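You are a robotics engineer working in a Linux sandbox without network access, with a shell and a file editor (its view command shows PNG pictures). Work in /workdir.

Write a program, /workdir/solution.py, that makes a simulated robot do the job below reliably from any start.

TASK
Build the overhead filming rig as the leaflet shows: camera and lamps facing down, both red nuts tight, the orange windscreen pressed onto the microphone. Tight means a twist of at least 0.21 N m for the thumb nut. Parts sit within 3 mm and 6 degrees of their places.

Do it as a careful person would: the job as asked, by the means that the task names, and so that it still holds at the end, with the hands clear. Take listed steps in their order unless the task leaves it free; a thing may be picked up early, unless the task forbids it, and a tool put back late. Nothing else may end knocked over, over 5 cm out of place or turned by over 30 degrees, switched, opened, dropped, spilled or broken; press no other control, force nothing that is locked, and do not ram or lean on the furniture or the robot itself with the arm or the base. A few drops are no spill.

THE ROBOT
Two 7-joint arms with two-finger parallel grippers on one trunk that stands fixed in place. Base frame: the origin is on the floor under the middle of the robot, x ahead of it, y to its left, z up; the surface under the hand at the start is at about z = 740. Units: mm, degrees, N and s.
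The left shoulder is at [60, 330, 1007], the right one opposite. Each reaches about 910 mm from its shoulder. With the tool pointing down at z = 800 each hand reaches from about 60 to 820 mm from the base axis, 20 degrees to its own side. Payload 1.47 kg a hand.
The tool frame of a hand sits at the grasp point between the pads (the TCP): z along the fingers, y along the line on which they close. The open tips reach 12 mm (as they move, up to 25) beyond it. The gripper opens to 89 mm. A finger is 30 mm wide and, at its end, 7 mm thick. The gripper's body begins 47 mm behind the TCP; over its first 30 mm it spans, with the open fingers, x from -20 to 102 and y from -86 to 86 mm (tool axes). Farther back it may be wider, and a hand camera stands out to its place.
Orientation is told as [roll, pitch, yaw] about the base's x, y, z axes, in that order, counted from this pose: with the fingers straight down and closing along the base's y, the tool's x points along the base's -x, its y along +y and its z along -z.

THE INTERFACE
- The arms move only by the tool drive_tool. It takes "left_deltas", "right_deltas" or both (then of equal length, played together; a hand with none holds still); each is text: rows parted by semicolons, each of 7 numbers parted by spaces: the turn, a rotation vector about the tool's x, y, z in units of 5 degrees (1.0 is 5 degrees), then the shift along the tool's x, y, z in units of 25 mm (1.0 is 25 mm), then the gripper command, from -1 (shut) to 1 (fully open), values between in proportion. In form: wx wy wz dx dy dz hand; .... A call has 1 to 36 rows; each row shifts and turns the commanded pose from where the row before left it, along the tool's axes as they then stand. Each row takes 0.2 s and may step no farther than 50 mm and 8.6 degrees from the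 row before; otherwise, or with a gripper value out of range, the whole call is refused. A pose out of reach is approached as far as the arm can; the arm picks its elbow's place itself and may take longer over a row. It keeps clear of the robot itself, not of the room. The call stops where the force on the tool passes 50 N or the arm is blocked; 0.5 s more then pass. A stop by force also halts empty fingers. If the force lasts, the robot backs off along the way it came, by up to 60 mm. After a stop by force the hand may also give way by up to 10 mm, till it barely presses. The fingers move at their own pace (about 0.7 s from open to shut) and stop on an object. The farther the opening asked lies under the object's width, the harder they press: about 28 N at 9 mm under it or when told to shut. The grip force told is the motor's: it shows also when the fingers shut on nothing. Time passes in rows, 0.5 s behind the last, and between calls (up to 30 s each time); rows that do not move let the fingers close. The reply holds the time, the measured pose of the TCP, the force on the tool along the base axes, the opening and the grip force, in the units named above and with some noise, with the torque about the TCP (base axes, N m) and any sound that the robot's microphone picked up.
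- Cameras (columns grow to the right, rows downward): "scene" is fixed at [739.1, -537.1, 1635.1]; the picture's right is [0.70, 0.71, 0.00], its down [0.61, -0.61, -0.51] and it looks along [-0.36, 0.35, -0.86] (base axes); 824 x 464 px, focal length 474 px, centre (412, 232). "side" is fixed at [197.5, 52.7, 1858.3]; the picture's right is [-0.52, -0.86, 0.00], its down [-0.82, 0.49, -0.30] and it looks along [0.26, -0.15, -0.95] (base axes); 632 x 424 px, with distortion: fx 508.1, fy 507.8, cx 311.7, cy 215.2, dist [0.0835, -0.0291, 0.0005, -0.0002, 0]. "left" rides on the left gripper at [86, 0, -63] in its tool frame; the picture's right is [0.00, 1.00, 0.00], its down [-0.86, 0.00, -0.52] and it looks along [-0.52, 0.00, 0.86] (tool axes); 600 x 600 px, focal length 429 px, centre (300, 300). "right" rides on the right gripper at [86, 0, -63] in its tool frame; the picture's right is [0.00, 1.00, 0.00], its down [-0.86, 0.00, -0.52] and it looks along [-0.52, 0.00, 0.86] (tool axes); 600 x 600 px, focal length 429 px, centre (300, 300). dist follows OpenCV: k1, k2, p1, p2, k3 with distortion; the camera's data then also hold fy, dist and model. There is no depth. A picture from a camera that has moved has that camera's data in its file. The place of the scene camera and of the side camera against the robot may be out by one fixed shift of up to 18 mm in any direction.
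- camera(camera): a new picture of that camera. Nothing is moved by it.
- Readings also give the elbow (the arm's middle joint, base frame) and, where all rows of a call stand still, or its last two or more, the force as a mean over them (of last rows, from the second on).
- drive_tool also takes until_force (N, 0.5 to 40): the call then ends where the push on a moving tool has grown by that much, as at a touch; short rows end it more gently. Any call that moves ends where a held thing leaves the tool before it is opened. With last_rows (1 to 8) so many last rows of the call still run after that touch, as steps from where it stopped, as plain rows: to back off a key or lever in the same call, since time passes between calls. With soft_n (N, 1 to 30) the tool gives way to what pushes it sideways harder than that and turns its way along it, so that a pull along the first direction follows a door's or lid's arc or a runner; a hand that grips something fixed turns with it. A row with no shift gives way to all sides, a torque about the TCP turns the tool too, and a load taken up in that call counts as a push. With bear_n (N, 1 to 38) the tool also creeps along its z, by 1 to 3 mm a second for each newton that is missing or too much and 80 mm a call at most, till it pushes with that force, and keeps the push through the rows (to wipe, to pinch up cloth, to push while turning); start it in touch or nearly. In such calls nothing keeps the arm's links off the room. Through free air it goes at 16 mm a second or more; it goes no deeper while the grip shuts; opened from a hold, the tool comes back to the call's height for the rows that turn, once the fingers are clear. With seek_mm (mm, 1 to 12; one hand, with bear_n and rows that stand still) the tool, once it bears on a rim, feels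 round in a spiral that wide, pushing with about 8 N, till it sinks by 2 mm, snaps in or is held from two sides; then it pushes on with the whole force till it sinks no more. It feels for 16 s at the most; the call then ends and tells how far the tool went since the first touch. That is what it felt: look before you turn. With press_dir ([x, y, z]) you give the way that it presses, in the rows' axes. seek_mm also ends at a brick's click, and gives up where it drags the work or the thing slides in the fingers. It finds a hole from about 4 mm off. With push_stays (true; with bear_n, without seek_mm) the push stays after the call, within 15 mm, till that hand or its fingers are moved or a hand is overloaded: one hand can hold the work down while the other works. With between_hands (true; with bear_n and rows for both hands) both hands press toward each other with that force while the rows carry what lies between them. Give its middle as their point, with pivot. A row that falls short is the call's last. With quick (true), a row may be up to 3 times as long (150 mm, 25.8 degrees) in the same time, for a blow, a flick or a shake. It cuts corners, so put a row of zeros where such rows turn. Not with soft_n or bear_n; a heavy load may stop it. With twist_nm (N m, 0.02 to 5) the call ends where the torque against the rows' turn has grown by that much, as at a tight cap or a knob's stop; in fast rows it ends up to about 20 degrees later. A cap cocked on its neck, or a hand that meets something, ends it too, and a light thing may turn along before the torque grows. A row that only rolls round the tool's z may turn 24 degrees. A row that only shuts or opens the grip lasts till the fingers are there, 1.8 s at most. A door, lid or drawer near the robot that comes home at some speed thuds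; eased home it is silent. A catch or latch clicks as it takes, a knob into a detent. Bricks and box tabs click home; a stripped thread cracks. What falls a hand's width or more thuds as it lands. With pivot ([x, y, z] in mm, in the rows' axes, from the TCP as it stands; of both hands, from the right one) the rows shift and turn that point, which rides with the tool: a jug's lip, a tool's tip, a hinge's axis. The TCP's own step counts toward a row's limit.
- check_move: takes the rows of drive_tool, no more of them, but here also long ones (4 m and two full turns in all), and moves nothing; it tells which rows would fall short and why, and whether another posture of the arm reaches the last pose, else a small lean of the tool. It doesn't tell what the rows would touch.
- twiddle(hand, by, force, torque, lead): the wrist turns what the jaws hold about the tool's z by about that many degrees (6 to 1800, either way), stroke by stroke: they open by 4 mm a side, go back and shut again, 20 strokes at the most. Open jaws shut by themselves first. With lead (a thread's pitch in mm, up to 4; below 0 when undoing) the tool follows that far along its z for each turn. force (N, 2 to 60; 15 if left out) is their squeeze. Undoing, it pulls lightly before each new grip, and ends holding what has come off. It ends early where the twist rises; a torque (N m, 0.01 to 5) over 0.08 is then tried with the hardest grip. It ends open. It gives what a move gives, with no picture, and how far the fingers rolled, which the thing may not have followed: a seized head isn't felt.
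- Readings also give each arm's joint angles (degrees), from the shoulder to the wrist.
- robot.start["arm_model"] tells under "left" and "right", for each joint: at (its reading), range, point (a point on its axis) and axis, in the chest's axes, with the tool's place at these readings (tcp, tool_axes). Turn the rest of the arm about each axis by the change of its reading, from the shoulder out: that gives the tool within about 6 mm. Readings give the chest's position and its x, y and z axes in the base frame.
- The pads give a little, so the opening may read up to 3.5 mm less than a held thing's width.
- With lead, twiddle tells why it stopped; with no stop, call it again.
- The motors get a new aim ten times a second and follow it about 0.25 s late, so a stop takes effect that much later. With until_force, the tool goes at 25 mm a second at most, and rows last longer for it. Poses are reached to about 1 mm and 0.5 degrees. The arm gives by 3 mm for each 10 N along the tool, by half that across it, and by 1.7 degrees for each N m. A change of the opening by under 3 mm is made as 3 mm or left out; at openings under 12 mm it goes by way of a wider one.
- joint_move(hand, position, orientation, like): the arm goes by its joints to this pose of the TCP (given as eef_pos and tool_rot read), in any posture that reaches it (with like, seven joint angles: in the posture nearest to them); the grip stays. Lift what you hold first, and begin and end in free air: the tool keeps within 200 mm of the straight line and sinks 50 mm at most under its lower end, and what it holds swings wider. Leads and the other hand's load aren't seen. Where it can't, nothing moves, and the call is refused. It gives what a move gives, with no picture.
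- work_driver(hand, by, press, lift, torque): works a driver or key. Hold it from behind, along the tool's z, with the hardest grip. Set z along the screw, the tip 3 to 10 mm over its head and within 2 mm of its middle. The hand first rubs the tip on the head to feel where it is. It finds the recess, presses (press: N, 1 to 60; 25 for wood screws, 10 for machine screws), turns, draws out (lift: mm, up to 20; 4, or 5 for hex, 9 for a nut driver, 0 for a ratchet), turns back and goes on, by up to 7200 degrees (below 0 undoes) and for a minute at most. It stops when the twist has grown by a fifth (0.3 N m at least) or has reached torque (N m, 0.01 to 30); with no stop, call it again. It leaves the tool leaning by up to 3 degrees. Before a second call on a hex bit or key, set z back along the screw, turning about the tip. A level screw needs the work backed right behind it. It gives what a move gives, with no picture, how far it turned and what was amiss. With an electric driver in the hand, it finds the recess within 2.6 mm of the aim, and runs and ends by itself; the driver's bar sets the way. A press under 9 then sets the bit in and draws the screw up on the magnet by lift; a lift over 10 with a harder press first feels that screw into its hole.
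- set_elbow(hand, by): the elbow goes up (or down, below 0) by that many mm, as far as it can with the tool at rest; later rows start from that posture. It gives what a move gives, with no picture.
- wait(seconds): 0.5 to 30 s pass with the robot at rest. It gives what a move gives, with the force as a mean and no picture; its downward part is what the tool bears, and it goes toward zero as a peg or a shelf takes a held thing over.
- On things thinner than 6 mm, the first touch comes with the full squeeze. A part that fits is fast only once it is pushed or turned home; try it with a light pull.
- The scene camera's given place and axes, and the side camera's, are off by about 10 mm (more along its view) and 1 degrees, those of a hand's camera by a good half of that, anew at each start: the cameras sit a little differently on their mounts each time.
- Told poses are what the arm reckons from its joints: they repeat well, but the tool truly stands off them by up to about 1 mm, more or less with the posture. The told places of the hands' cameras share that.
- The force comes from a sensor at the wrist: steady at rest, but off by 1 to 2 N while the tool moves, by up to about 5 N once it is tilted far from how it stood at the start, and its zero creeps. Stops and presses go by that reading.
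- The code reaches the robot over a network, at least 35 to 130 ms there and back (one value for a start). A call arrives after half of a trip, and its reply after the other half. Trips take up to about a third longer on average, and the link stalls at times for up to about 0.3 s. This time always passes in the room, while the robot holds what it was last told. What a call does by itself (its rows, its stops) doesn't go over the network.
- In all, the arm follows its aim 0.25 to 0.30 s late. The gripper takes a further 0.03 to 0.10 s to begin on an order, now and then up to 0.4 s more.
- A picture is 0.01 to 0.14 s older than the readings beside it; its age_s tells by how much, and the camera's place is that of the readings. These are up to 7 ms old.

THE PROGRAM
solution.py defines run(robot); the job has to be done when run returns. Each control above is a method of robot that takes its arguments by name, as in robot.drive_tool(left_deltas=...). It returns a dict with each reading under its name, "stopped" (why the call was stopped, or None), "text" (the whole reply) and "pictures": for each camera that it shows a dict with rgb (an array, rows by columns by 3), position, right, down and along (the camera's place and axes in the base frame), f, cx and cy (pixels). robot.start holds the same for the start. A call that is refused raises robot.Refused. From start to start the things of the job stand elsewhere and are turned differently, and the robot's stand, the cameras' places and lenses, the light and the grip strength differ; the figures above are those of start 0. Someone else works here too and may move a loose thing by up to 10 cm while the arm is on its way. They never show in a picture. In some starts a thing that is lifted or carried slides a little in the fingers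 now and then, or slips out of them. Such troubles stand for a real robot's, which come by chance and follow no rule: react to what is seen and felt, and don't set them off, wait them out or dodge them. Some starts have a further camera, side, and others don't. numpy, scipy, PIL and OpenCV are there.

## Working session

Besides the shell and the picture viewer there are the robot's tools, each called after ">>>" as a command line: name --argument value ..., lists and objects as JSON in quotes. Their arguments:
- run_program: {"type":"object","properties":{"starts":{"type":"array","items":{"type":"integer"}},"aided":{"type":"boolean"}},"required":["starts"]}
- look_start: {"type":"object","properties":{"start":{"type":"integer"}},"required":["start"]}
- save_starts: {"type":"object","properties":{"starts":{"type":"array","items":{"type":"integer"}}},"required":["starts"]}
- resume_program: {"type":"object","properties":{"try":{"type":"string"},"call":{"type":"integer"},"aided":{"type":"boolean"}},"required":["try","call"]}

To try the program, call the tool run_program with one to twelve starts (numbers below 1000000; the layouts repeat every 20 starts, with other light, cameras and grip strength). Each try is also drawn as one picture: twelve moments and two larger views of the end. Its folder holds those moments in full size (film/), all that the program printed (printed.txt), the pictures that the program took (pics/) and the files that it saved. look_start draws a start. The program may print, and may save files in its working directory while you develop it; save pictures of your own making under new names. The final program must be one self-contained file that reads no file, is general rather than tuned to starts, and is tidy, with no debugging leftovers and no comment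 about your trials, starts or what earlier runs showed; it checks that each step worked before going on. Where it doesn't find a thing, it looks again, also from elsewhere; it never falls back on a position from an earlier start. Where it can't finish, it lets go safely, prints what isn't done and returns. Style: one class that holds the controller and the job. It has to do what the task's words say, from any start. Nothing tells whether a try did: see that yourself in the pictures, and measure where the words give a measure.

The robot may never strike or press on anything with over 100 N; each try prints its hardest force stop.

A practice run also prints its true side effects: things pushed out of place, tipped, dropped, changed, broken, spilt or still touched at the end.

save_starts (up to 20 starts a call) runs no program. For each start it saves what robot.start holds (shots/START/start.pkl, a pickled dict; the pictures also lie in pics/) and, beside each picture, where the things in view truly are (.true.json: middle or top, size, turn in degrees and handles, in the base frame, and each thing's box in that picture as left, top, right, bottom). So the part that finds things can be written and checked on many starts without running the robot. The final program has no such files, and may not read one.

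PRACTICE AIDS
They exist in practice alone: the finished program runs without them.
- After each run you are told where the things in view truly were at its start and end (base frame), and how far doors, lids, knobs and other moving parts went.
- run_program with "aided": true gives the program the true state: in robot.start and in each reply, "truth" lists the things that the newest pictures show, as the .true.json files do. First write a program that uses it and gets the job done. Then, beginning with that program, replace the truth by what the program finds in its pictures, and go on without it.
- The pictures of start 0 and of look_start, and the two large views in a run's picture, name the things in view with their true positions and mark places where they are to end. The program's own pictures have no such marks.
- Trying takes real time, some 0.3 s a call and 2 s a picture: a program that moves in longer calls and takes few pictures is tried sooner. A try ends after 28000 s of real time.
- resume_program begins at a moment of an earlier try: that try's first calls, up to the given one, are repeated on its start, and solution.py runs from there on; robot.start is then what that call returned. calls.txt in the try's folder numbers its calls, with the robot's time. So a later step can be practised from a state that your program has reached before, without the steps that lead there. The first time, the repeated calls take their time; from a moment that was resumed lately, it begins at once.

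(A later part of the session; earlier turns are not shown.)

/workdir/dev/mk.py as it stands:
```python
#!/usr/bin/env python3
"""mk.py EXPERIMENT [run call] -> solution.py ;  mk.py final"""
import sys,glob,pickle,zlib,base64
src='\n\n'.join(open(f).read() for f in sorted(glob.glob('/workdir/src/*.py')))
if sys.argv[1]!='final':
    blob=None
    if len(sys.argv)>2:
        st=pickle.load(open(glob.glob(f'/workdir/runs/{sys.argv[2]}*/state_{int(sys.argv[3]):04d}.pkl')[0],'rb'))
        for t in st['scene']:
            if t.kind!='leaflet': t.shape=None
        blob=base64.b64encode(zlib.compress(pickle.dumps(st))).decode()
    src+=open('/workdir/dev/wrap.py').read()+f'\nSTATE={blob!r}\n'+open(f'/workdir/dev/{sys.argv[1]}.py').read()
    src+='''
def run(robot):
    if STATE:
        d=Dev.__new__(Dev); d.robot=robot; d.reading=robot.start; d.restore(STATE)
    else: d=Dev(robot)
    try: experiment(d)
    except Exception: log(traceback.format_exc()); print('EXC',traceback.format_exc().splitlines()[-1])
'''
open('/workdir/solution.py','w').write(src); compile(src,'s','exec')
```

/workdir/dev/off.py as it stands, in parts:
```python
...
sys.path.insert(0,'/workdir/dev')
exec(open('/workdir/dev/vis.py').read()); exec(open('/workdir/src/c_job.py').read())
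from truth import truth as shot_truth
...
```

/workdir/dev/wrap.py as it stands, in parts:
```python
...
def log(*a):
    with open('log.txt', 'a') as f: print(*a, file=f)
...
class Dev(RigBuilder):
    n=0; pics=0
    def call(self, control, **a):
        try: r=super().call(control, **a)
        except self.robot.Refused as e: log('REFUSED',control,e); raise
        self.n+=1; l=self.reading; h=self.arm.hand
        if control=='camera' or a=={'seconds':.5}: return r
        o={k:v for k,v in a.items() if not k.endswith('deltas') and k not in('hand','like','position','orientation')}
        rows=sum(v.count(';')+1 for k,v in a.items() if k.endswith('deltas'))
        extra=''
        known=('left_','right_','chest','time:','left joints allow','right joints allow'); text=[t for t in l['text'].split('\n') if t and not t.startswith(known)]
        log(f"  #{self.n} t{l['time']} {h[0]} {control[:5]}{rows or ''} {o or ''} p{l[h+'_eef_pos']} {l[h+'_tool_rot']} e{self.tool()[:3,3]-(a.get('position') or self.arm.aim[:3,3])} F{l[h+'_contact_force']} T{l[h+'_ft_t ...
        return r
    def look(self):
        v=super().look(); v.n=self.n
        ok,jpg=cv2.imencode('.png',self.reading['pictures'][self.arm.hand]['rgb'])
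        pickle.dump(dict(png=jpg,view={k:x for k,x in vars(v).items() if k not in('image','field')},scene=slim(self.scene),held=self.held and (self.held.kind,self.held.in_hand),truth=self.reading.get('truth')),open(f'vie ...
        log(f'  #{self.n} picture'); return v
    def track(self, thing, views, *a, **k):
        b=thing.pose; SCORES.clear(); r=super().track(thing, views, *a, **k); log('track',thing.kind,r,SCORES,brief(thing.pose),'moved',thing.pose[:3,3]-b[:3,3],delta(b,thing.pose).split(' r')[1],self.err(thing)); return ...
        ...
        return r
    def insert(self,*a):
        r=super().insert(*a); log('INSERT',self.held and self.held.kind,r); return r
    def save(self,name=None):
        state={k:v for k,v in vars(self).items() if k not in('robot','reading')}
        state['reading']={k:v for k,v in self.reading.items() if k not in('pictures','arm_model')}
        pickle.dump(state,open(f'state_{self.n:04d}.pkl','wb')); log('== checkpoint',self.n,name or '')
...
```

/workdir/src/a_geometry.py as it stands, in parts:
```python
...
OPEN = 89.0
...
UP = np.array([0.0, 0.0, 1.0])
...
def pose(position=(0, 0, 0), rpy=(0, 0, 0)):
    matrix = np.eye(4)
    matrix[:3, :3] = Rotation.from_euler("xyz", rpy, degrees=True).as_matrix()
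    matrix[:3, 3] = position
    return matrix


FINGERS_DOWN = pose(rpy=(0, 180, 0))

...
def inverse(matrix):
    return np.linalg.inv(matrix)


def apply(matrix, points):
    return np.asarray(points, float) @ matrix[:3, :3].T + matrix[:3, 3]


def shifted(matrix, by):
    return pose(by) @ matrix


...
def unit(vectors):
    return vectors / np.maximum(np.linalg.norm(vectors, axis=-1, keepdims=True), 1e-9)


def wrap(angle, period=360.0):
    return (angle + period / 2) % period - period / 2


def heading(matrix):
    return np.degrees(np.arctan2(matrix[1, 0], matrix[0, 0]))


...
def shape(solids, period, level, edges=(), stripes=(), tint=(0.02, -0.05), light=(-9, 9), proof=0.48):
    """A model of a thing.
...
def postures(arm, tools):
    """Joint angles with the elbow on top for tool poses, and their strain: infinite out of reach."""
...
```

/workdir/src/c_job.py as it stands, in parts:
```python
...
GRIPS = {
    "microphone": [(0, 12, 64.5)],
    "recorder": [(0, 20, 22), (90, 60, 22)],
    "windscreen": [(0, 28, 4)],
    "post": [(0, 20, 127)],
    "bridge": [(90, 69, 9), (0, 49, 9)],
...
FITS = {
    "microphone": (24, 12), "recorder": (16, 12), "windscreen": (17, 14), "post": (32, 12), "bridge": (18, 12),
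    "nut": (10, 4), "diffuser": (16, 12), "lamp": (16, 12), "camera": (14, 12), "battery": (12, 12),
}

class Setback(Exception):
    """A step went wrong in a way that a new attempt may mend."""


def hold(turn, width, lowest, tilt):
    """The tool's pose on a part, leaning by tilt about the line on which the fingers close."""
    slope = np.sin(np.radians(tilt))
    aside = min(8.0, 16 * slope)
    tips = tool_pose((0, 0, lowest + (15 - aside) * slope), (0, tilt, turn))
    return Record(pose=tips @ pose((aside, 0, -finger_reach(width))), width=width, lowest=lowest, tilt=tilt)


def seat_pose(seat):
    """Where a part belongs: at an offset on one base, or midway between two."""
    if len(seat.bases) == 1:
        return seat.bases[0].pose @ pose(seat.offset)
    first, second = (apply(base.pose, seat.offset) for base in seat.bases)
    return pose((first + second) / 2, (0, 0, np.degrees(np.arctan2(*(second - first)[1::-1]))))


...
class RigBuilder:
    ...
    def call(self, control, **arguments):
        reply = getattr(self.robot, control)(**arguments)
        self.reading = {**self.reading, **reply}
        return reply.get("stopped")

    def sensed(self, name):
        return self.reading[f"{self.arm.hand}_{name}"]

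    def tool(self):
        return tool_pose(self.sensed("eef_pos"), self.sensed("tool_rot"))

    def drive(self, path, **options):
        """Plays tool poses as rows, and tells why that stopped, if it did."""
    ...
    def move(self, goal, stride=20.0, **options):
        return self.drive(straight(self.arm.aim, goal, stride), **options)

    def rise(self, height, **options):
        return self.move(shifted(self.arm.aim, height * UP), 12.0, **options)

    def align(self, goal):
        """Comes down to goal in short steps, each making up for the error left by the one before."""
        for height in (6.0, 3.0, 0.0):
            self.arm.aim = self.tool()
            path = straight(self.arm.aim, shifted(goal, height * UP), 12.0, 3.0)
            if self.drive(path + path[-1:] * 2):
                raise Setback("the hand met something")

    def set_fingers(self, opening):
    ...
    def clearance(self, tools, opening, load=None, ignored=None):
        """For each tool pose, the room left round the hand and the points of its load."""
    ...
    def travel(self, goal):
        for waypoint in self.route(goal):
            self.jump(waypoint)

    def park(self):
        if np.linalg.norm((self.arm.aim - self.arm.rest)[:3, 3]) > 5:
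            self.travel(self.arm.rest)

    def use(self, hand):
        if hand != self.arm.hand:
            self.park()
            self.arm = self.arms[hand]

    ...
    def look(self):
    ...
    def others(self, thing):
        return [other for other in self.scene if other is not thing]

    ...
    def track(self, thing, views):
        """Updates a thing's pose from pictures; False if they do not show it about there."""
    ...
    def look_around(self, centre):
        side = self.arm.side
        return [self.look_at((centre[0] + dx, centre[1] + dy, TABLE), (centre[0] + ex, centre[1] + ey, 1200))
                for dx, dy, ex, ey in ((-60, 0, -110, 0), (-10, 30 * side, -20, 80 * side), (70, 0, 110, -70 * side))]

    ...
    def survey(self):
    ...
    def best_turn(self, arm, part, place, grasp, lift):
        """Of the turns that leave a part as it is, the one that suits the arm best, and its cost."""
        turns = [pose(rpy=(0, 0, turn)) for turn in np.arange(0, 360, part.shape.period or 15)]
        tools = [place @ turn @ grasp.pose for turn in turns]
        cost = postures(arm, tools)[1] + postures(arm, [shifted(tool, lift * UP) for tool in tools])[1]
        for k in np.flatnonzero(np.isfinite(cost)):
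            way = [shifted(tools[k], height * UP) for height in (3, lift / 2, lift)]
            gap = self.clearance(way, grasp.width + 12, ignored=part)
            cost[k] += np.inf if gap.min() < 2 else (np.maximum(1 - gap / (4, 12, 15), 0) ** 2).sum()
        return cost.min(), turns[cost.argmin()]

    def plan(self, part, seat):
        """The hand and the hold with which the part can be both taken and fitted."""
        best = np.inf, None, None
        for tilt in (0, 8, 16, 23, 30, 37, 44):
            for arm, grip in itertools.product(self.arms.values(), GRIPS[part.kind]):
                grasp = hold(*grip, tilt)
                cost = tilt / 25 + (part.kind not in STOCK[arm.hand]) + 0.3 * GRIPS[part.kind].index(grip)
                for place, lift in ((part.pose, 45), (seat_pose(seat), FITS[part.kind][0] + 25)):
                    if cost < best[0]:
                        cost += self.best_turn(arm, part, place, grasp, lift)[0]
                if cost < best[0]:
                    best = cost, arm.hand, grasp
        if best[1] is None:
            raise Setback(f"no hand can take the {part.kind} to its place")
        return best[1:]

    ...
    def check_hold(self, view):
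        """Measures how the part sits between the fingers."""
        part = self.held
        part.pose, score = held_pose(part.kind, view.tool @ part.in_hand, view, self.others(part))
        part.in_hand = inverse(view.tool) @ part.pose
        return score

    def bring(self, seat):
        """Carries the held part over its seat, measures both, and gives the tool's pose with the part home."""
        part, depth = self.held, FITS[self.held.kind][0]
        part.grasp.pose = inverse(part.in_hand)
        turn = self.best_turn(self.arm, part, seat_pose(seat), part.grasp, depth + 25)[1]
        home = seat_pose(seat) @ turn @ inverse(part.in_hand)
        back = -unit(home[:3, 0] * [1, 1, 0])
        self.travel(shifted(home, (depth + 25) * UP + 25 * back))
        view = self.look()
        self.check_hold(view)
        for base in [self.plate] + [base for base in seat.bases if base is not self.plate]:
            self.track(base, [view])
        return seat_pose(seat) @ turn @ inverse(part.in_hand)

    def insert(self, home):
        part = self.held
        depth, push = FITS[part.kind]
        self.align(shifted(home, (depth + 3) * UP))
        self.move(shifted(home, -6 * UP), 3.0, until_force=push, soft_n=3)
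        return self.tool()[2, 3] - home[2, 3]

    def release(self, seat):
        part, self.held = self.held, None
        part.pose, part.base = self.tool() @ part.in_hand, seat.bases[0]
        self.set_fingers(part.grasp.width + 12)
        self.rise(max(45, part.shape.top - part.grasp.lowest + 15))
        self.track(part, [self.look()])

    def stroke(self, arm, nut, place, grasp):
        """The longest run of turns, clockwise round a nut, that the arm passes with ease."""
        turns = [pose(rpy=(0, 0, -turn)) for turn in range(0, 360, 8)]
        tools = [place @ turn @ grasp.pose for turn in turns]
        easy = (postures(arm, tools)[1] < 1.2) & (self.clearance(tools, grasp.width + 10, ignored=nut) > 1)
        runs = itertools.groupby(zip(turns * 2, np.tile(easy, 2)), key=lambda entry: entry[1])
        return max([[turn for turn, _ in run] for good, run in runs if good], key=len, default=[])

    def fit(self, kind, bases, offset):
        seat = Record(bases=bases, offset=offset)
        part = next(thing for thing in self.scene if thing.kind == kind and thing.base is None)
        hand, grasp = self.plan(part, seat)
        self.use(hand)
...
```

```bash
cd /workdir && python3 - <<'EOF'
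s=open('src/c_job.py').read()
a=s.index("    def bring(self, seat):")
s=s[:a]+'''    def bring(self, seat):
        """Carries the held part over its seat, measures both, and gives the part's pose when home."""
        part, lift = self.held, FITS[self.held.kind][0] + 28
        part.grasp.pose = inverse(part.in_hand)
        turn = self.best_turn(self.arm, part, seat_pose(seat), part.grasp, lift)[1]
        home = seat_pose(seat) @ turn @ part.grasp.pose
        self.travel(shifted(home, lift * UP - 25 * unit(home[:3, 0] * [1, 1, 0])))
        view = self.look()
        self.check_hold(view)
        for base in [self.plate] + [base for base in seat.bases if base is not self.plate]:
            self.track(base, [view])
        return seat_pose(seat) @ turn

    def shortfall(self, goal):
        """How far the held part stands above where it should stop."""
        return (self.tool() @ self.held.in_hand)[2, 3] - goal[2, 3] - THREAD * (self.held.kind == "nut")

    def insert(self, seat):
        """Puts the held part in its seat, feeling round for it if it lands on the rim."""
        part = self.held
        depth, push = FITS[part.kind]
        for reach in (4, 6, 8):
            goal = self.bring(seat)
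            home = goal @ inverse(part.in_hand)
            self.align(shifted(home, (depth + 3) * UP))
            self.move(shifted(home, -6 * UP), 3.0, until_force=push, soft_n=3)
            if self.shortfall(goal) > 2:
                self.check_hold(self.look())
            if self.shortfall(goal) > 2:
                self.drive([self.arm.aim] * 8, bear_n=max(push, 9), seek_mm=reach, press_dir=(-home[2, :3]).tolist())
            if self.shortfall(goal) <= 2:
                return
            self.rise(depth + 28 - self.shortfall(goal), soft_n=5)
        raise Setback(f"the {part.kind} does not go into its seat")

    def stroke(self, arm, nut, place, grasp):
        """The run of clockwise turns round a nut, in degrees, that the arm passes with ease."""
        turns = np.arange(0, 360, 8)
        tools = [place @ spin(-turn) @ grasp.pose for turn in turns]
        easy = (postures(arm, tools)[1] < 1.2) & (self.clearance(tools, grasp.width + 10, ignored=nut) > 1)
        runs = itertools.groupby(zip(np.r_[turns - 360, turns], np.tile(easy, 2)), key=lambda entry: entry[1])
        runs = [[turn for turn, _ in run] for good, run in runs if good]
        return max(runs, key=lambda run: (0 in run, len(run)), default=[0])

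    def tighten(self, seat):
        """Screws the held nut down stroke by stroke, until two slow turns in a row meet the full twist."""
        nut, self.held = self.held, None
        place, floor = self.tool() @ nut.in_hand, seat_pose(seat)[2, 3]
        axis, grasp = pose(place[:3, 3], (0, 0, heading(place))), hold(*GRIPS["nut"][0], nut.grasp.tilt)
        turns = np.array(self.stroke(self.arm, nut, axis, grasp))
        self.drive([axis @ spin(-turn) @ inverse(axis) @ self.arm.aim for turn in turns[turns > 0]], twist_nm=0.15)
        turned, pace, stops, twist = max(turns[-1], 0), 8 if grasp.tilt else 24, 0, TWIST
        for _ in range(int(4500 / max(np.ptp(turns), 60))):
            self.set_fingers(grasp.width + 10)
            axis[2, 3] = max(place[2, 3] - PITCH * turned / 360, floor)
            now = wrap(-heading(inverse(axis) @ self.arm.aim @ inverse(grasp.pose)) - turns.mean()) + turns.mean()
            self.move(axis @ spin(-now) @ grasp.pose)
            back = np.linspace(now, turns[0], int(abs(now - turns[0]) / pace) + 2)
            self.drive([axis @ spin(-turn) @ grasp.pose for turn in back[1:]])
            self.set_fingers(0)
            if abs(self.sensed("gripper_width") - grasp.width) > 3.5:
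                raise Setback("the nut is no longer on its stud")
            ahead = np.arange(turns[0], turns[-1] + 1, 2 if stops else pace)[1:37]
            stopped = self.drive([axis @ spin(-turn) @ grasp.pose for turn in ahead], twist_nm=twist if stops else 0.15)
            turned += 0 if stopped else ahead[-1] - turns[0]
            twist = max(twist - 0.02, 0.25) if stops and not stopped else twist
            stops = stops + 1 if stopped else 0
            if stops == 3:
                nut.in_hand, self.held = inverse(grasp.pose), nut
                return
        raise Setback("the nut does not get tight")

    def release(self, base):
        part, self.held = self.held, None
        part.pose, part.base = self.tool() @ part.in_hand, base
        self.set_fingers(part.grasp.width + 12)
        self.rise(max(45, part.shape.top - part.grasp.lowest + 15))
        return self.track(part, [self.look()])

    def fit(self, kind, bases, offset):
        seat = Record(bases=bases, offset=offset)
        part = next(thing for thing in self.scene if thing.kind == kind and thing.base is None)
        hand, grasp = self.plan(part, seat)
        self.use(hand)
        self.pick(part, grasp)
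        self.insert(seat)
        if kind == "nut":
            self.tighten(seat)
        self.release(bases[0])
        return part

    def far_first(self, base, offsets):
        return sorted(offsets, key=lambda offset: -apply(base.pose, offset)[0])

    def build(self):
        plate = self.plate
        microphone = self.fit("microphone", [plate], (100, -70, 0))
        self.fit("recorder", [plate], (-95, -70, 0))
        self.fit("windscreen", [microphone], (0, 0, 63))
        posts = [self.fit("post", [plate], at) for at in self.far_first(plate, [(125, 25, 0), (-125, 25, 0)])]
        bridge = self.fit("bridge", posts, (0, 0, 160))
        for at in self.far_first(bridge, [(125, 0, 8), (-125, 0, 8)]):
            self.fit("nut", [bridge], at)
        diffusers = [self.fit("diffuser", [bridge], at) for at in self.far_first(bridge, [(70, 0, -8), (-70, 0, -8)])]
        for diffuser in diffusers:
            self.fit("lamp", [diffuser], (0, 0, 9))
        camera = self.fit("camera", [bridge], (0, 0, -6))
        self.fit("battery", [camera], (0, 0, 30))
'''
s=s.replace('''"nut": (10, 4), "diffuser"''','''"nut": (10, 5), "diffuser"''').replace('"windscreen": (17, 14)','"windscreen": (17, 20)')
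s=s.replace('''

class Setback''','''PITCH = 1.25
THREAD = 7.5
TWIST = 0.33


class Setback''')
s=s.replace('''        self.reading = {**self.reading, **reply}
''','''        self.reading = {**self.reading, **reply}
        if self.held and abs(self.sensed("gripper_width") - self.held.grasp.width) > 4:
            self.arm.aim = self.tool()
            raise Setback(f"the {self.held.kind} slipped out of the fingers")
''')
s=s.replace('''            if self.drive(path + path[-1:] * 2):
                raise Setback("the hand met something")
''','''            if self.drive(path + path[-1:] * 2, until_force=10):
                return
''')
s=s.replace('''                    if cost < best[0]:
                        cost += self.best_turn(arm, part, place, grasp, lift)[0]
''','''                    if cost < best[0]:
                        cost += self.best_turn(arm, part, place, grasp, lift)[0]
                if part.kind == "nut" and cost < best[0]:
                    cost += 40 / len(self.stroke(arm, part, seat_pose(seat), grasp))
''')
s=s.replace("turns = [pose(rpy=(0, 0, turn)) for turn in np.arange(0, 360, part.shape.period or 15)]","turns = [spin(turn) for turn in np.arange(0, 360, part.shape.period or 15)]")
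open('src/c_job.py','w').write(s)
s=open('src/a_geometry.py').read()
s=s.replace('''FINGERS_DOWN = pose''','''def spin(turn):
    return pose(rpy=(0, 0, turn))


FINGERS_DOWN = pose''')
open('src/a_geometry.py','w').write(s)
s=open('dev/wrap.py').read()
s=s.replace('''        except self.robot.Refused as e: log('REFUSED',control,e); raise
        self.n+=1; l=self.reading; h=self.arm.hand
        if control=='camera' or a=={'seconds':.5}: return r
''','''        except self.robot.Refused as e: log('REFUSED',control,e); raise
        except Setback as e: self.n+=1; self.note(control,a); log('DROP',e,'held for',round(self.reading['time']-self.t_pick,1),'s'); raise
        self.n+=1
        if not(control=='camera' or a=={'seconds':.5}): self.note(control,a)
        return r
    def pick(self,part,grasp):
        self.t_pick=self.reading['time']; return super().pick(part,grasp)
    def set_fingers(self,w):
        super().set_fingers(w)
        if w==0: self.t_pick=self.reading['time']
    def release(self,*a):
        log('held',round(self.reading['time']-self.t_pick,1),'s'); return super().release(*a)
    def note(self,control,a):
        l=self.reading; h=self.arm.hand
''')
s=s.replace("for j in l[h+'_joint angles']]}\", *text)\n        return r\n","for j in l[h+'_joint angles']]}\", *text)\n")
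s=s.replace("""    def insert(self,*a):
        r=super().insert(*a); log('INSERT',self.held and self.held.kind,r); return r
""","""    def shortfall(self,*a):
        r=super().shortfall(*a)
        if r!=self.last_short: log('SHORT',self.held.kind,round(r,1))
        self.last_short=r; return r
    def fit(self,kind,*a):
        r=super().fit(kind,*a); self.save(kind); return r
""").replace("n=0; pics=0","n=0; pics=0; t_pick=0; last_short=None")
open('dev/wrap.py','w').write(s)
EOF
cat > dev/e1.py <<'EOF'
def experiment(d):
    try:
        d.survey(); d.save('survey'); d.build(); d.park(); log('DONE')
    except Setback as e:
        log('SETBACK',e)
        if 'slipped' in str(e):
            kind=d.held.kind; d.scene=d.others(d.held); d.held=None; c=d.tool()[:3,3]; d.set_fingers(OPEN); d.call('wait',seconds=2); d.save('dropped')
            d.look_around(c); log('LIES',[t for t in d.reading['truth'] if kind in t['name']])
EOF
python3 dev/mk.py e1
```

```text
(no output)
```

>>> run_program --starts '[1,2,3,4,5,6,7,10]' --aided true

```text
start 1: the program ran to its end; ended at 774 s after 510 calls; force stops 0; side effects: none; picture: runs/024_start1/film.png
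truly, at the start (base frame, mm): filming plate middle [535.0, 110.0, 764.0], turned -6.0 degrees; camera bridge middle [489.0, 567.0, 761.0], turned -40.0 degrees; square post middle [648.0, 418.0, 833.0], turned -89.0 degrees; lamp diffuser middle [544.0, -87.0, 756.0], turned -88.0 degrees; puck lamp middle [649.0, -84.0, 764.0], turned -88.0 degrees; square post middle [649.0, 353.0, 833.0], turned -89.0 degrees; lamp diffuser middle [546.0, -162.0, 756.0], turned -88.0 degrees; puck lamp middle [651.0, -159.0, 764.0], turned -88.0 degrees; video camera middle [445.0, -110.0, 765.0], turned -88.0 degrees; camera battery middle [448.0, -225.0, 759.0], turned -88.0 degrees; sound recorder middle [601.0, -235.0, 770.0], turned 2.0 degrees; microphone middle [559.0, 351.0, 784.0], turned -89.0 degrees; thumb nut middle [423.0, 418.0, 752.0], turned -89.0 degrees; thumb nut middle [424.0, 350.0, 752.0], turned -89.0 degrees; microphone windscreen middle [508.0, 415.0, 761.0], turned -89.0 degrees; frame tray middle [537.0, 436.0, 754.0], turned -89.0 degrees
truly, at the end (base frame, mm): filming plate middle [535.0, 110.0, 764.0], turned -6.0 degrees; camera bridge middle [537.0, 134.0, 924.0], turned 174.0 degrees; square post middle [661.0, 121.0, 845.0], turned 84.0 degrees; lamp diffuser middle [607.0, 127.0, 920.0], turned -139.0 degrees; puck lamp middle [468.0, 142.0, 937.0], turned -50.0 degrees; square post middle [413.0, 148.0, 845.0], turned 172.0 degrees; lamp diffuser middle [468.0, 142.0, 920.0], turned -49.0 degrees; puck lamp middle [607.0, 127.0, 937.0], turned -5.0 degrees; video camera middle [538.0, 134.0, 933.0], turned 174.0 degrees; camera battery middle [538.0, 134.0, 957.0], turned 174.0 degrees; sound recorder middle [433.0, 50.0, 782.0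], turned -6.0 degrees; microphone middle [627.0, 29.0, 796.0], turned -125.0 degrees; thumb nut middle [661.0, 121.0, 932.0], turned 72.0 degrees; thumb nut middle [413.0, 148.0, 932.0], turned -138.0 degrees; microphone windscreen middle [627.0, 29.0, 837.0], turned 71.0 degrees; frame tray middle [541.0, 437.0, 754.0], turned -88.0 degrees

start 2: the program ran to its end; ended at 313 s after 192 calls; force stops 0; side effects: none; picture: runs/024_start2/film.png
truly, at the start (base frame, mm): filming plate middle [574.0, 115.0, 764.0], turned 83.0 degrees; camera bridge middle [566.0, 500.0, 764.0], turned -1.0 degrees; square post middle [675.0, 414.0, 833.0], turned -91.0 degrees; lamp diffuser middle [554.0, -131.0, 756.0], turned -91.0 degrees; puck lamp middle [659.0, -133.0, 764.0], turned -91.0 degrees; square post middle [675.0, 349.0, 833.0], turned -91.0 degrees; lamp diffuser middle [553.0, -206.0, 756.0], turned -91.0 degrees; puck lamp middle [658.0, -208.0, 764.0], turned -91.0 degrees; video camera middle [454.0, -150.0, 765.0], turned -91.0 degrees; camera battery middle [452.0, -265.0, 759.0], turned -91.0 degrees; sound recorder middle [605.0, -282.0, 770.0], turned -1.0 degrees; microphone middle [585.0, 350.0, 784.0], turned -91.0 degrees; thumb nut middle [450.0, 421.0, 752.0], turned -91.0 degrees; thumb nut middle [450.0, 353.0, 752.0], turned -91.0 degrees; microphone windscreen middle [535.0, 415.0, 761.0], turned -91.0 degrees; camera tray middle [558.0, -206.0, 748.0], turned -91.0 degrees
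truly, at the end (base frame, mm): filming plate middle [574.0, 115.0, 764.0], turned 83.0 degrees; camera bridge middle [566.0, 500.0, 764.0], turned -1.0 degrees; square post middle [565.0, 243.0, 845.0], turned 173.0 degrees; lamp diffuser middle [554.0, -131.0, 756.0], turned -91.0 degrees; puck lamp middle [659.0, -133.0, 764.0], turned -91.0 degrees; square post middle [675.0, 349.0, 833.0], turned -91.0 degrees; lamp diffuser middle [553.0, -206.0, 756.0], turned -91.0 degrees; puck lamp middle [658.0, -208.0, 764.0], turned -91.0 degrees; video camera middle [454.0, -150.0, 765.0], turned -91.0 degrees; camera battery middle [452.0, -265.0, 759.0], turned -91.0 degrees; sound recorder middle [631.0, 12.0, 782.0], turned 82.0 degrees; microphone middle [656.0, 205.0, 796.0], turned -61.0 degrees; thumb nut middle [450.0, 421.0, 752.0], turned -91.0 degrees; thumb nut middle [450.0, 353.0, 752.0], turned -91.0 degrees; microphone windscreen middle [656.0, 205.0, 837.0], turned -99.0 degrees; frame tray middle [566.0, 435.0, 754.0], turned -91.0 degrees
EXC StopIteration

start 3: the program ran to its end; ended at 179 s after 104 calls; force stops 0; side effects: none; picture: runs/024_start3/film.png
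truly, at the start (base frame, mm): filming plate middle [633.0, 75.0, 764.0], turned -178.0 degrees; camera bridge middle [496.0, 448.0, 764.0], turned -10.0 degrees; square post middle [542.0, 342.0, 833.0], turned -91.0 degrees; lamp diffuser middle [451.0, -206.0, 756.0], turned -90.0 degrees; puck lamp middle [556.0, -206.0, 764.0], turned -90.0 degrees; square post middle [541.0, 277.0, 833.0], turned -91.0 degrees; lamp diffuser middle [451.0, -281.0, 756.0], turned -90.0 degrees; puck lamp middle [556.0, -281.0, 764.0], turned -90.0 degrees; video camera middle [351.0, -227.0, 765.0], turned -90.0 degrees; camera battery middle [351.0, -342.0, 759.0], turned -90.0 degrees; sound recorder middle [504.0, -356.0, 770.0], turned 0.0 degrees; microphone middle [451.0, 278.0, 784.0], turned -91.0 degrees; thumb nut middle [317.0, 350.0, 752.0], turned -91.0 degrees; thumb nut middle [316.0, 282.0, 752.0], turned -91.0 degrees; microphone windscreen middle [402.0, 344.0, 761.0], turned -91.0 degrees; camera tray middle [456.0, -281.0, 748.0], turned -90.0 degrees
truly, at the end (base frame, mm): filming plate middle [633.0, 75.0, 764.0], turned -178.0 degrees; camera bridge middle [496.0, 448.0, 764.0], turned -10.0 degrees; square post middle [542.0, 342.0, 833.0], turned -91.0 degrees; lamp diffuser middle [451.0, -206.0, 756.0], turned -90.0 degrees; puck lamp middle [556.0, -206.0, 764.0], turned -90.0 degrees; square post middle [541.0, 277.0, 833.0], turned -91.0 degrees; lamp diffuser middle [451.0, -281.0, 756.0], turned -90.0 degrees; puck lamp middle [556.0, -281.0, 764.0], turned -90.0 degrees; video camera middle [351.0, -227.0, 765.0], turned -90.0 degrees; camera battery middle [351.0, -342.0, 759.0], turned -90.0 degrees; sound recorder middle [725.0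, 149.0, 782.0], turned 1.0 degrees; microphone middle [530.0, 140.0, 796.0], turned 2.0 degrees; thumb nut middle [317.0, 350.0, 752.0], turned -91.0 degrees; thumb nut middle [316.0, 282.0, 752.0], turned -91.0 degrees; microphone windscreen middle [474.0, 324.0, 761.0], turned -90.0 degrees; frame tray middle [433.0, 363.0, 754.0], turned -91.0 degrees

start 4: the program ran to its end; ended at 755 s after 428 calls; force stops 0; side effects: rig diffuser0 is still touched; picture: runs/024_start4/film.png
truly, at the start (base frame, mm): filming plate middle [451.0, -71.0, 764.0], turned -11.0 degrees; camera bridge middle [449.0, 328.0, 764.0], turned -11.0 degrees; square post middle [565.0, 232.0, 833.0], turned -84.0 degrees; lamp diffuser middle [446.0, -269.0, 756.0], turned -91.0 degrees; puck lamp middle [551.0, -271.0, 764.0], turned -91.0 degrees; square post middle [572.0, 167.0, 833.0], turned -84.0 degrees; lamp diffuser middle [445.0, -344.0, 756.0], turned -91.0 degrees; puck lamp middle [550.0, -346.0, 764.0], turned -91.0 degrees; video camera middle [346.0, -287.0, 765.0], turned -91.0 degrees; camera battery middle [344.0, -402.0, 759.0], turned -91.0 degrees; sound recorder middle [497.0, -420.0, 770.0], turned -1.0 degrees; microphone middle [482.0, 158.0, 784.0], turned -84.0 degrees; thumb nut middle [341.0, 214.0, 752.0], turned -84.0 degrees; thumb nut middle [348.0, 146.0, 752.0], turned -84.0 degrees; microphone windscreen middle [426.0, 217.0, 761.0], turned -84.0 degrees; camera tray middle [450.0, -344.0, 748.0], turned -91.0 degrees
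truly, at the end (base frame, mm): filming plate middle [451.0, -71.0, 764.0], turned -11.0 degrees; camera bridge middle [456.0, -47.0, 924.0], turned 169.0 degrees; square post middle [578.0, -70.0, 845.0], turned -102.0 degrees; lamp diffuser middle [393.0, -40.0, 960.0], turned 136.0 degrees; puck lamp middle [551.0, -271.0, 764.0], turned -91.0 degrees; square post middle [333.0, -22.0, 845.0], turned -102.0 degrees; lamp diffuser middle [524.0, -60.0, 920.0], turned -56.0 degrees; puck lamp middle [550.0, -346.0, 764.0], turned -91.0 degrees; video camera middle [346.0, -287.0, 765.0], turned -91.0 degrees; camera battery middle [344.0, -402.0, 759.0], turned -91.0 degrees; sound recorder middle [344.0, -121.0, 782.0], turned -11.0 degrees; microphone middle [536.0, -159.0, 796.0], turned 48.0 degrees; thumb nut middle [578.0, -70.0, 932.0], turned -140.0 degrees; thumb nut middle [333.0, -22.0, 932.0], turned -138.0 degrees; microphone windscreen middle [536.0, -159.0, 837.0], turned -80.0 degrees; frame tray middle [454.0, 240.0, 754.0], turned -84.0 degrees

start 5: the program ran to its end; ended at 552 s after 358 calls; force stops 0; side effects: none; picture: runs/024_start5/film.png
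truly, at the start (base frame, mm): filming plate middle [501.0, 27.0, 764.0], turned -97.0 degrees; camera bridge middle [556.0, 458.0, 761.0], turned 158.0 degrees; square post middle [605.0, 308.0, 833.0], turned -91.0 degrees; lamp diffuser middle [495.0, -235.0, 756.0], turned -87.0 degrees; puck lamp middle [600.0, -229.0, 764.0], turned -87.0 degrees; square post middle [604.0, 243.0, 833.0], turned -91.0 degrees; lamp diffuser middle [499.0, -309.0, 756.0], turned -87.0 degrees; puck lamp middle [604.0, -304.0, 764.0], turned -87.0 degrees; video camera middle [396.0, -259.0, 765.0], turned -87.0 degrees; camera battery middle [402.0, -374.0, 759.0], turned -87.0 degrees; sound recorder middle [556.0, -382.0, 770.0], turned 3.0 degrees; microphone middle [514.0, 245.0, 784.0], turned -91.0 degrees; thumb nut middle [380.0, 318.0, 752.0], turned -91.0 degrees; thumb nut middle [379.0, 250.0, 752.0], turned -91.0 degrees; microphone windscreen middle [465.0, 311.0, 761.0], turned -91.0 degrees; camera tray middle [504.0, -309.0, 748.0], turned -87.0 degrees
truly, at the end (base frame, mm): filming plate middle [501.0, 27.0, 764.0], turned -97.0 degrees; camera bridge middle [526.0, 24.0, 924.0], turned 83.0 degrees; square post middle [510.0, -100.0, 845.0], turned 171.0 degrees; lamp diffuser middle [552.0, -271.0, 756.0], turned -90.0 degrees; puck lamp middle [600.0, -229.0, 764.0], turned -87.0 degrees; square post middle [541.0, 148.0, 845.0], turned -99.0 degrees; lamp diffuser middle [499.0, -309.0, 756.0], turned -87.0 degrees; puck lamp middle [604.0, -304.0, 764.0], turned -87.0 degrees; video camera middle [396.0, -259.0, 765.0], turned -87.0 degrees; camera battery middle [402.0, -374.0, 759.0], turned -87.0 degrees; sound recorder middle [444.0, 131.0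, 782.0], turned 83.0 degrees; microphone middle [419.0, -63.0, 796.0], turned -127.0 degrees; thumb nut middle [541.0, 148.0, 932.0], turned -130.0 degrees; thumb nut middle [510.0, -100.0, 932.0], turned 140.0 degrees; microphone windscreen middle [419.0, -64.0, 837.0], turned -142.0 degrees; camera tray middle [504.0, -309.0, 748.0], turned -87.0 degrees

start 6: the program ran to its end; ended at 810 s after 512 calls; force stops 0; side effects: none; picture: runs/024_start6/film.png
truly, at the start (base frame, mm): filming plate middle [543.0, -91.0, 764.0], turned 1.0 degrees; camera bridge middle [628.0, 309.0, 763.0], turned -30.0 degrees; square post middle [667.0, 167.0, 833.0], turned -94.0 degrees; lamp diffuser middle [542.0, -275.0, 756.0], turned -89.0 degrees; puck lamp middle [646.0, -273.0, 764.0], turned -89.0 degrees; square post middle [663.0, 103.0, 833.0], turned -94.0 degrees; lamp diffuser middle [543.0, -350.0, 756.0], turned -89.0 degrees; puck lamp middle [648.0, -348.0, 764.0], turned -89.0 degrees; video camera middle [442.0, -296.0, 765.0], turned -89.0 degrees; camera battery middle [444.0, -411.0, 759.0], turned -89.0 degrees; sound recorder middle [597.0, -424.0, 770.0], turned 1.0 degrees; microphone middle [573.0, 108.0, 784.0], turned -94.0 degrees; thumb nut middle [442.0, 186.0, 752.0], turned -94.0 degrees; thumb nut middle [438.0, 118.0, 752.0], turned -94.0 degrees; microphone windscreen middle [527.0, 176.0, 761.0], turned -94.0 degrees; camera tray middle [548.0, -350.0, 748.0], turned -89.0 degrees
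truly, at the end (base frame, mm): filming plate middle [543.0, -91.0, 764.0], turned 1.0 degrees; camera bridge middle [543.0, -67.0, 924.0], turned -179.0 degrees; square post middle [418.0, -68.0, 845.0], turned -90.0 degrees; lamp diffuser middle [613.0, -66.0, 920.0], turned -43.0 degrees; puck lamp middle [473.0, -66.0, 937.0], turned -42.0 degrees; square post middle [668.0, -65.0, 845.0], turned -91.0 degrees; lamp diffuser middle [473.0, -67.0, 920.0], turned -44.0 degrees; puck lamp middle [613.0, -65.0, 937.0], turned -43.0 degrees; video camera middle [543.0, -66.0, 933.0], turned -179.0 degrees; camera battery middle [544.0, -66.0, 957.0], turned 1.0 degrees; sound recorder middle [449.0, -162.0, 782.0], turned 1.0 degrees; microphone middle [644.0, -161.0, 796.0], turned -168.0 degrees; thumb nut middle [418.0, -67.0, 932.0], turned 165.0 degrees; thumb nut middle [668.0, -64.0, 932.0], turned -48.0 degrees; microphone windscreen middle [644.0, -161.0, 837.0], turned -52.0 degrees; camera tray middle [548.0, -350.0, 748.0], turned -89.0 degrees

start 7: the program ran to its end; ended at 890 s after 530 calls; force stops 0; side effects: none; picture: runs/024_start7/film.png
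truly, at the start (base frame, mm): filming plate middle [448.0, 49.0, 764.0], turned -91.0 degrees; camera bridge middle [547.0, 449.0, 762.0], turned 178.0 degrees; square post middle [579.0, 351.0, 833.0], turned -100.0 degrees; lamp diffuser middle [444.0, -201.0, 756.0], turned -90.0 degrees; puck lamp middle [549.0, -201.0, 764.0], turned -90.0 degrees; square post middle [567.0, 287.0, 833.0], turned -100.0 degrees; lamp diffuser middle [444.0, -276.0, 756.0], turned -90.0 degrees; puck lamp middle [549.0, -276.0, 764.0], turned -90.0 degrees; video camera middle [344.0, -221.0, 765.0], turned -90.0 degrees; camera battery middle [344.0, -336.0, 759.0], turned -90.0 degrees; sound recorder middle [497.0, -351.0, 770.0], turned 0.0 degrees; microphone middle [478.0, 304.0, 784.0], turned -100.0 degrees; thumb nut middle [358.0, 397.0, 752.0], turned -100.0 degrees; thumb nut middle [346.0, 330.0, 752.0], turned -100.0 degrees; microphone windscreen middle [441.0, 377.0, 761.0], turned -100.0 degrees; camera tray middle [449.0, -276.0, 748.0], turned -90.0 degrees
truly, at the end (base frame, mm): filming plate middle [448.0, 49.0, 764.0], turned -91.0 degrees; camera bridge middle [476.0, 49.0, 925.0], turned 89.0 degrees; square post middle [472.0, -77.0, 845.0], turned 88.0 degrees; lamp diffuser middle [474.0, -21.0, 921.0], turned -76.0 degrees; puck lamp middle [475.0, -20.0, 937.0], turned 28.0 degrees; square post middle [476.0, 174.0, 845.0], turned 88.0 degrees; lamp diffuser middle [477.0, 119.0, 921.0], turned -62.0 degrees; puck lamp middle [478.0, 120.0, 937.0], turned 45.0 degrees; video camera middle [476.0, 49.0, 933.0], turned -91.0 degrees; camera battery middle [477.0, 49.0, 957.0], turned -91.0 degrees; sound recorder middle [380.0, 146.0, 782.0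], turned 89.0 degrees; microphone middle [376.0, -49.0, 796.0], turned 59.0 degrees; thumb nut middle [477.0, 174.0, 933.0], turned 140.0 degrees; thumb nut middle [473.0, -77.0, 932.0], turned 143.0 degrees; microphone windscreen middle [376.0, -50.0, 837.0], turned 123.0 degrees; frame tray middle [474.0, 391.0, 754.0], turned -100.0 degrees

start 10: the program ran to its end; ended at 972 s after 572 calls; force stops 0; side effects: none; picture: runs/024_start10/film.png
truly, at the start (base frame, mm): filming plate middle [624.0, 115.0, 764.0], turned -179.0 degrees; camera bridge middle [586.0, 502.0, 764.0], turned -9.0 degrees; square post middle [599.0, 378.0, 833.0], turned -92.0 degrees; lamp diffuser middle [487.0, -187.0, 756.0], turned -87.0 degrees; puck lamp middle [592.0, -182.0, 764.0], turned -87.0 degrees; square post middle [597.0, 313.0, 833.0], turned -92.0 degrees; lamp diffuser middle [491.0, -262.0, 756.0], turned -87.0 degrees; puck lamp middle [596.0, -257.0, 764.0], turned -87.0 degrees; video camera middle [388.0, -211.0, 765.0], turned -87.0 degrees; camera battery middle [393.0, -326.0, 759.0], turned -87.0 degrees; sound recorder middle [547.0, -334.0, 770.0], turned 3.0 degrees; microphone middle [507.0, 317.0, 784.0], turned -92.0 degrees; thumb nut middle [375.0, 392.0, 752.0], turned -92.0 degrees; thumb nut middle [372.0, 324.0, 752.0], turned -92.0 degrees; microphone windscreen middle [459.0, 384.0, 761.0], turned -92.0 degrees; camera tray middle [496.0, -262.0, 748.0], turned -87.0 degrees
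truly, at the end (base frame, mm): filming plate middle [623.0, 115.0, 764.0], turned -179.0 degrees; camera bridge middle [624.0, 90.0, 924.0], turned -179.0 degrees; square post middle [499.0, 87.0, 845.0], turned -90.0 degrees; lamp diffuser middle [554.0, 89.0, 920.0], turned -146.0 degrees; puck lamp middle [554.0, 90.0, 937.0], turned -26.0 degrees; square post middle [749.0, 92.0, 845.0], turned -89.0 degrees; lamp diffuser middle [694.0, 92.0, 920.0], turned -131.0 degrees; puck lamp middle [694.0, 91.0, 937.0], turned -11.0 degrees; video camera middle [624.0, 90.0, 933.0], turned 1.0 degrees; camera battery middle [625.0, 90.0, 957.0], turned 1.0 degrees; sound recorder middle [717.0, 186.0, 782.0], turned 1.0 degrees; microphone middle [522.0, 183.0, 796.0], turned -13.0 degrees; thumb nut middle [499.0, 87.0, 932.0], turned 73.0 degrees; thumb nut middle [749.0, 92.0, 932.0], turned 137.0 degrees; microphone windscreen middle [521.0, 183.0, 837.0], turned -166.0 degrees; frame tray middle [490.0, 402.0, 754.0], turned -92.0 degrees
```

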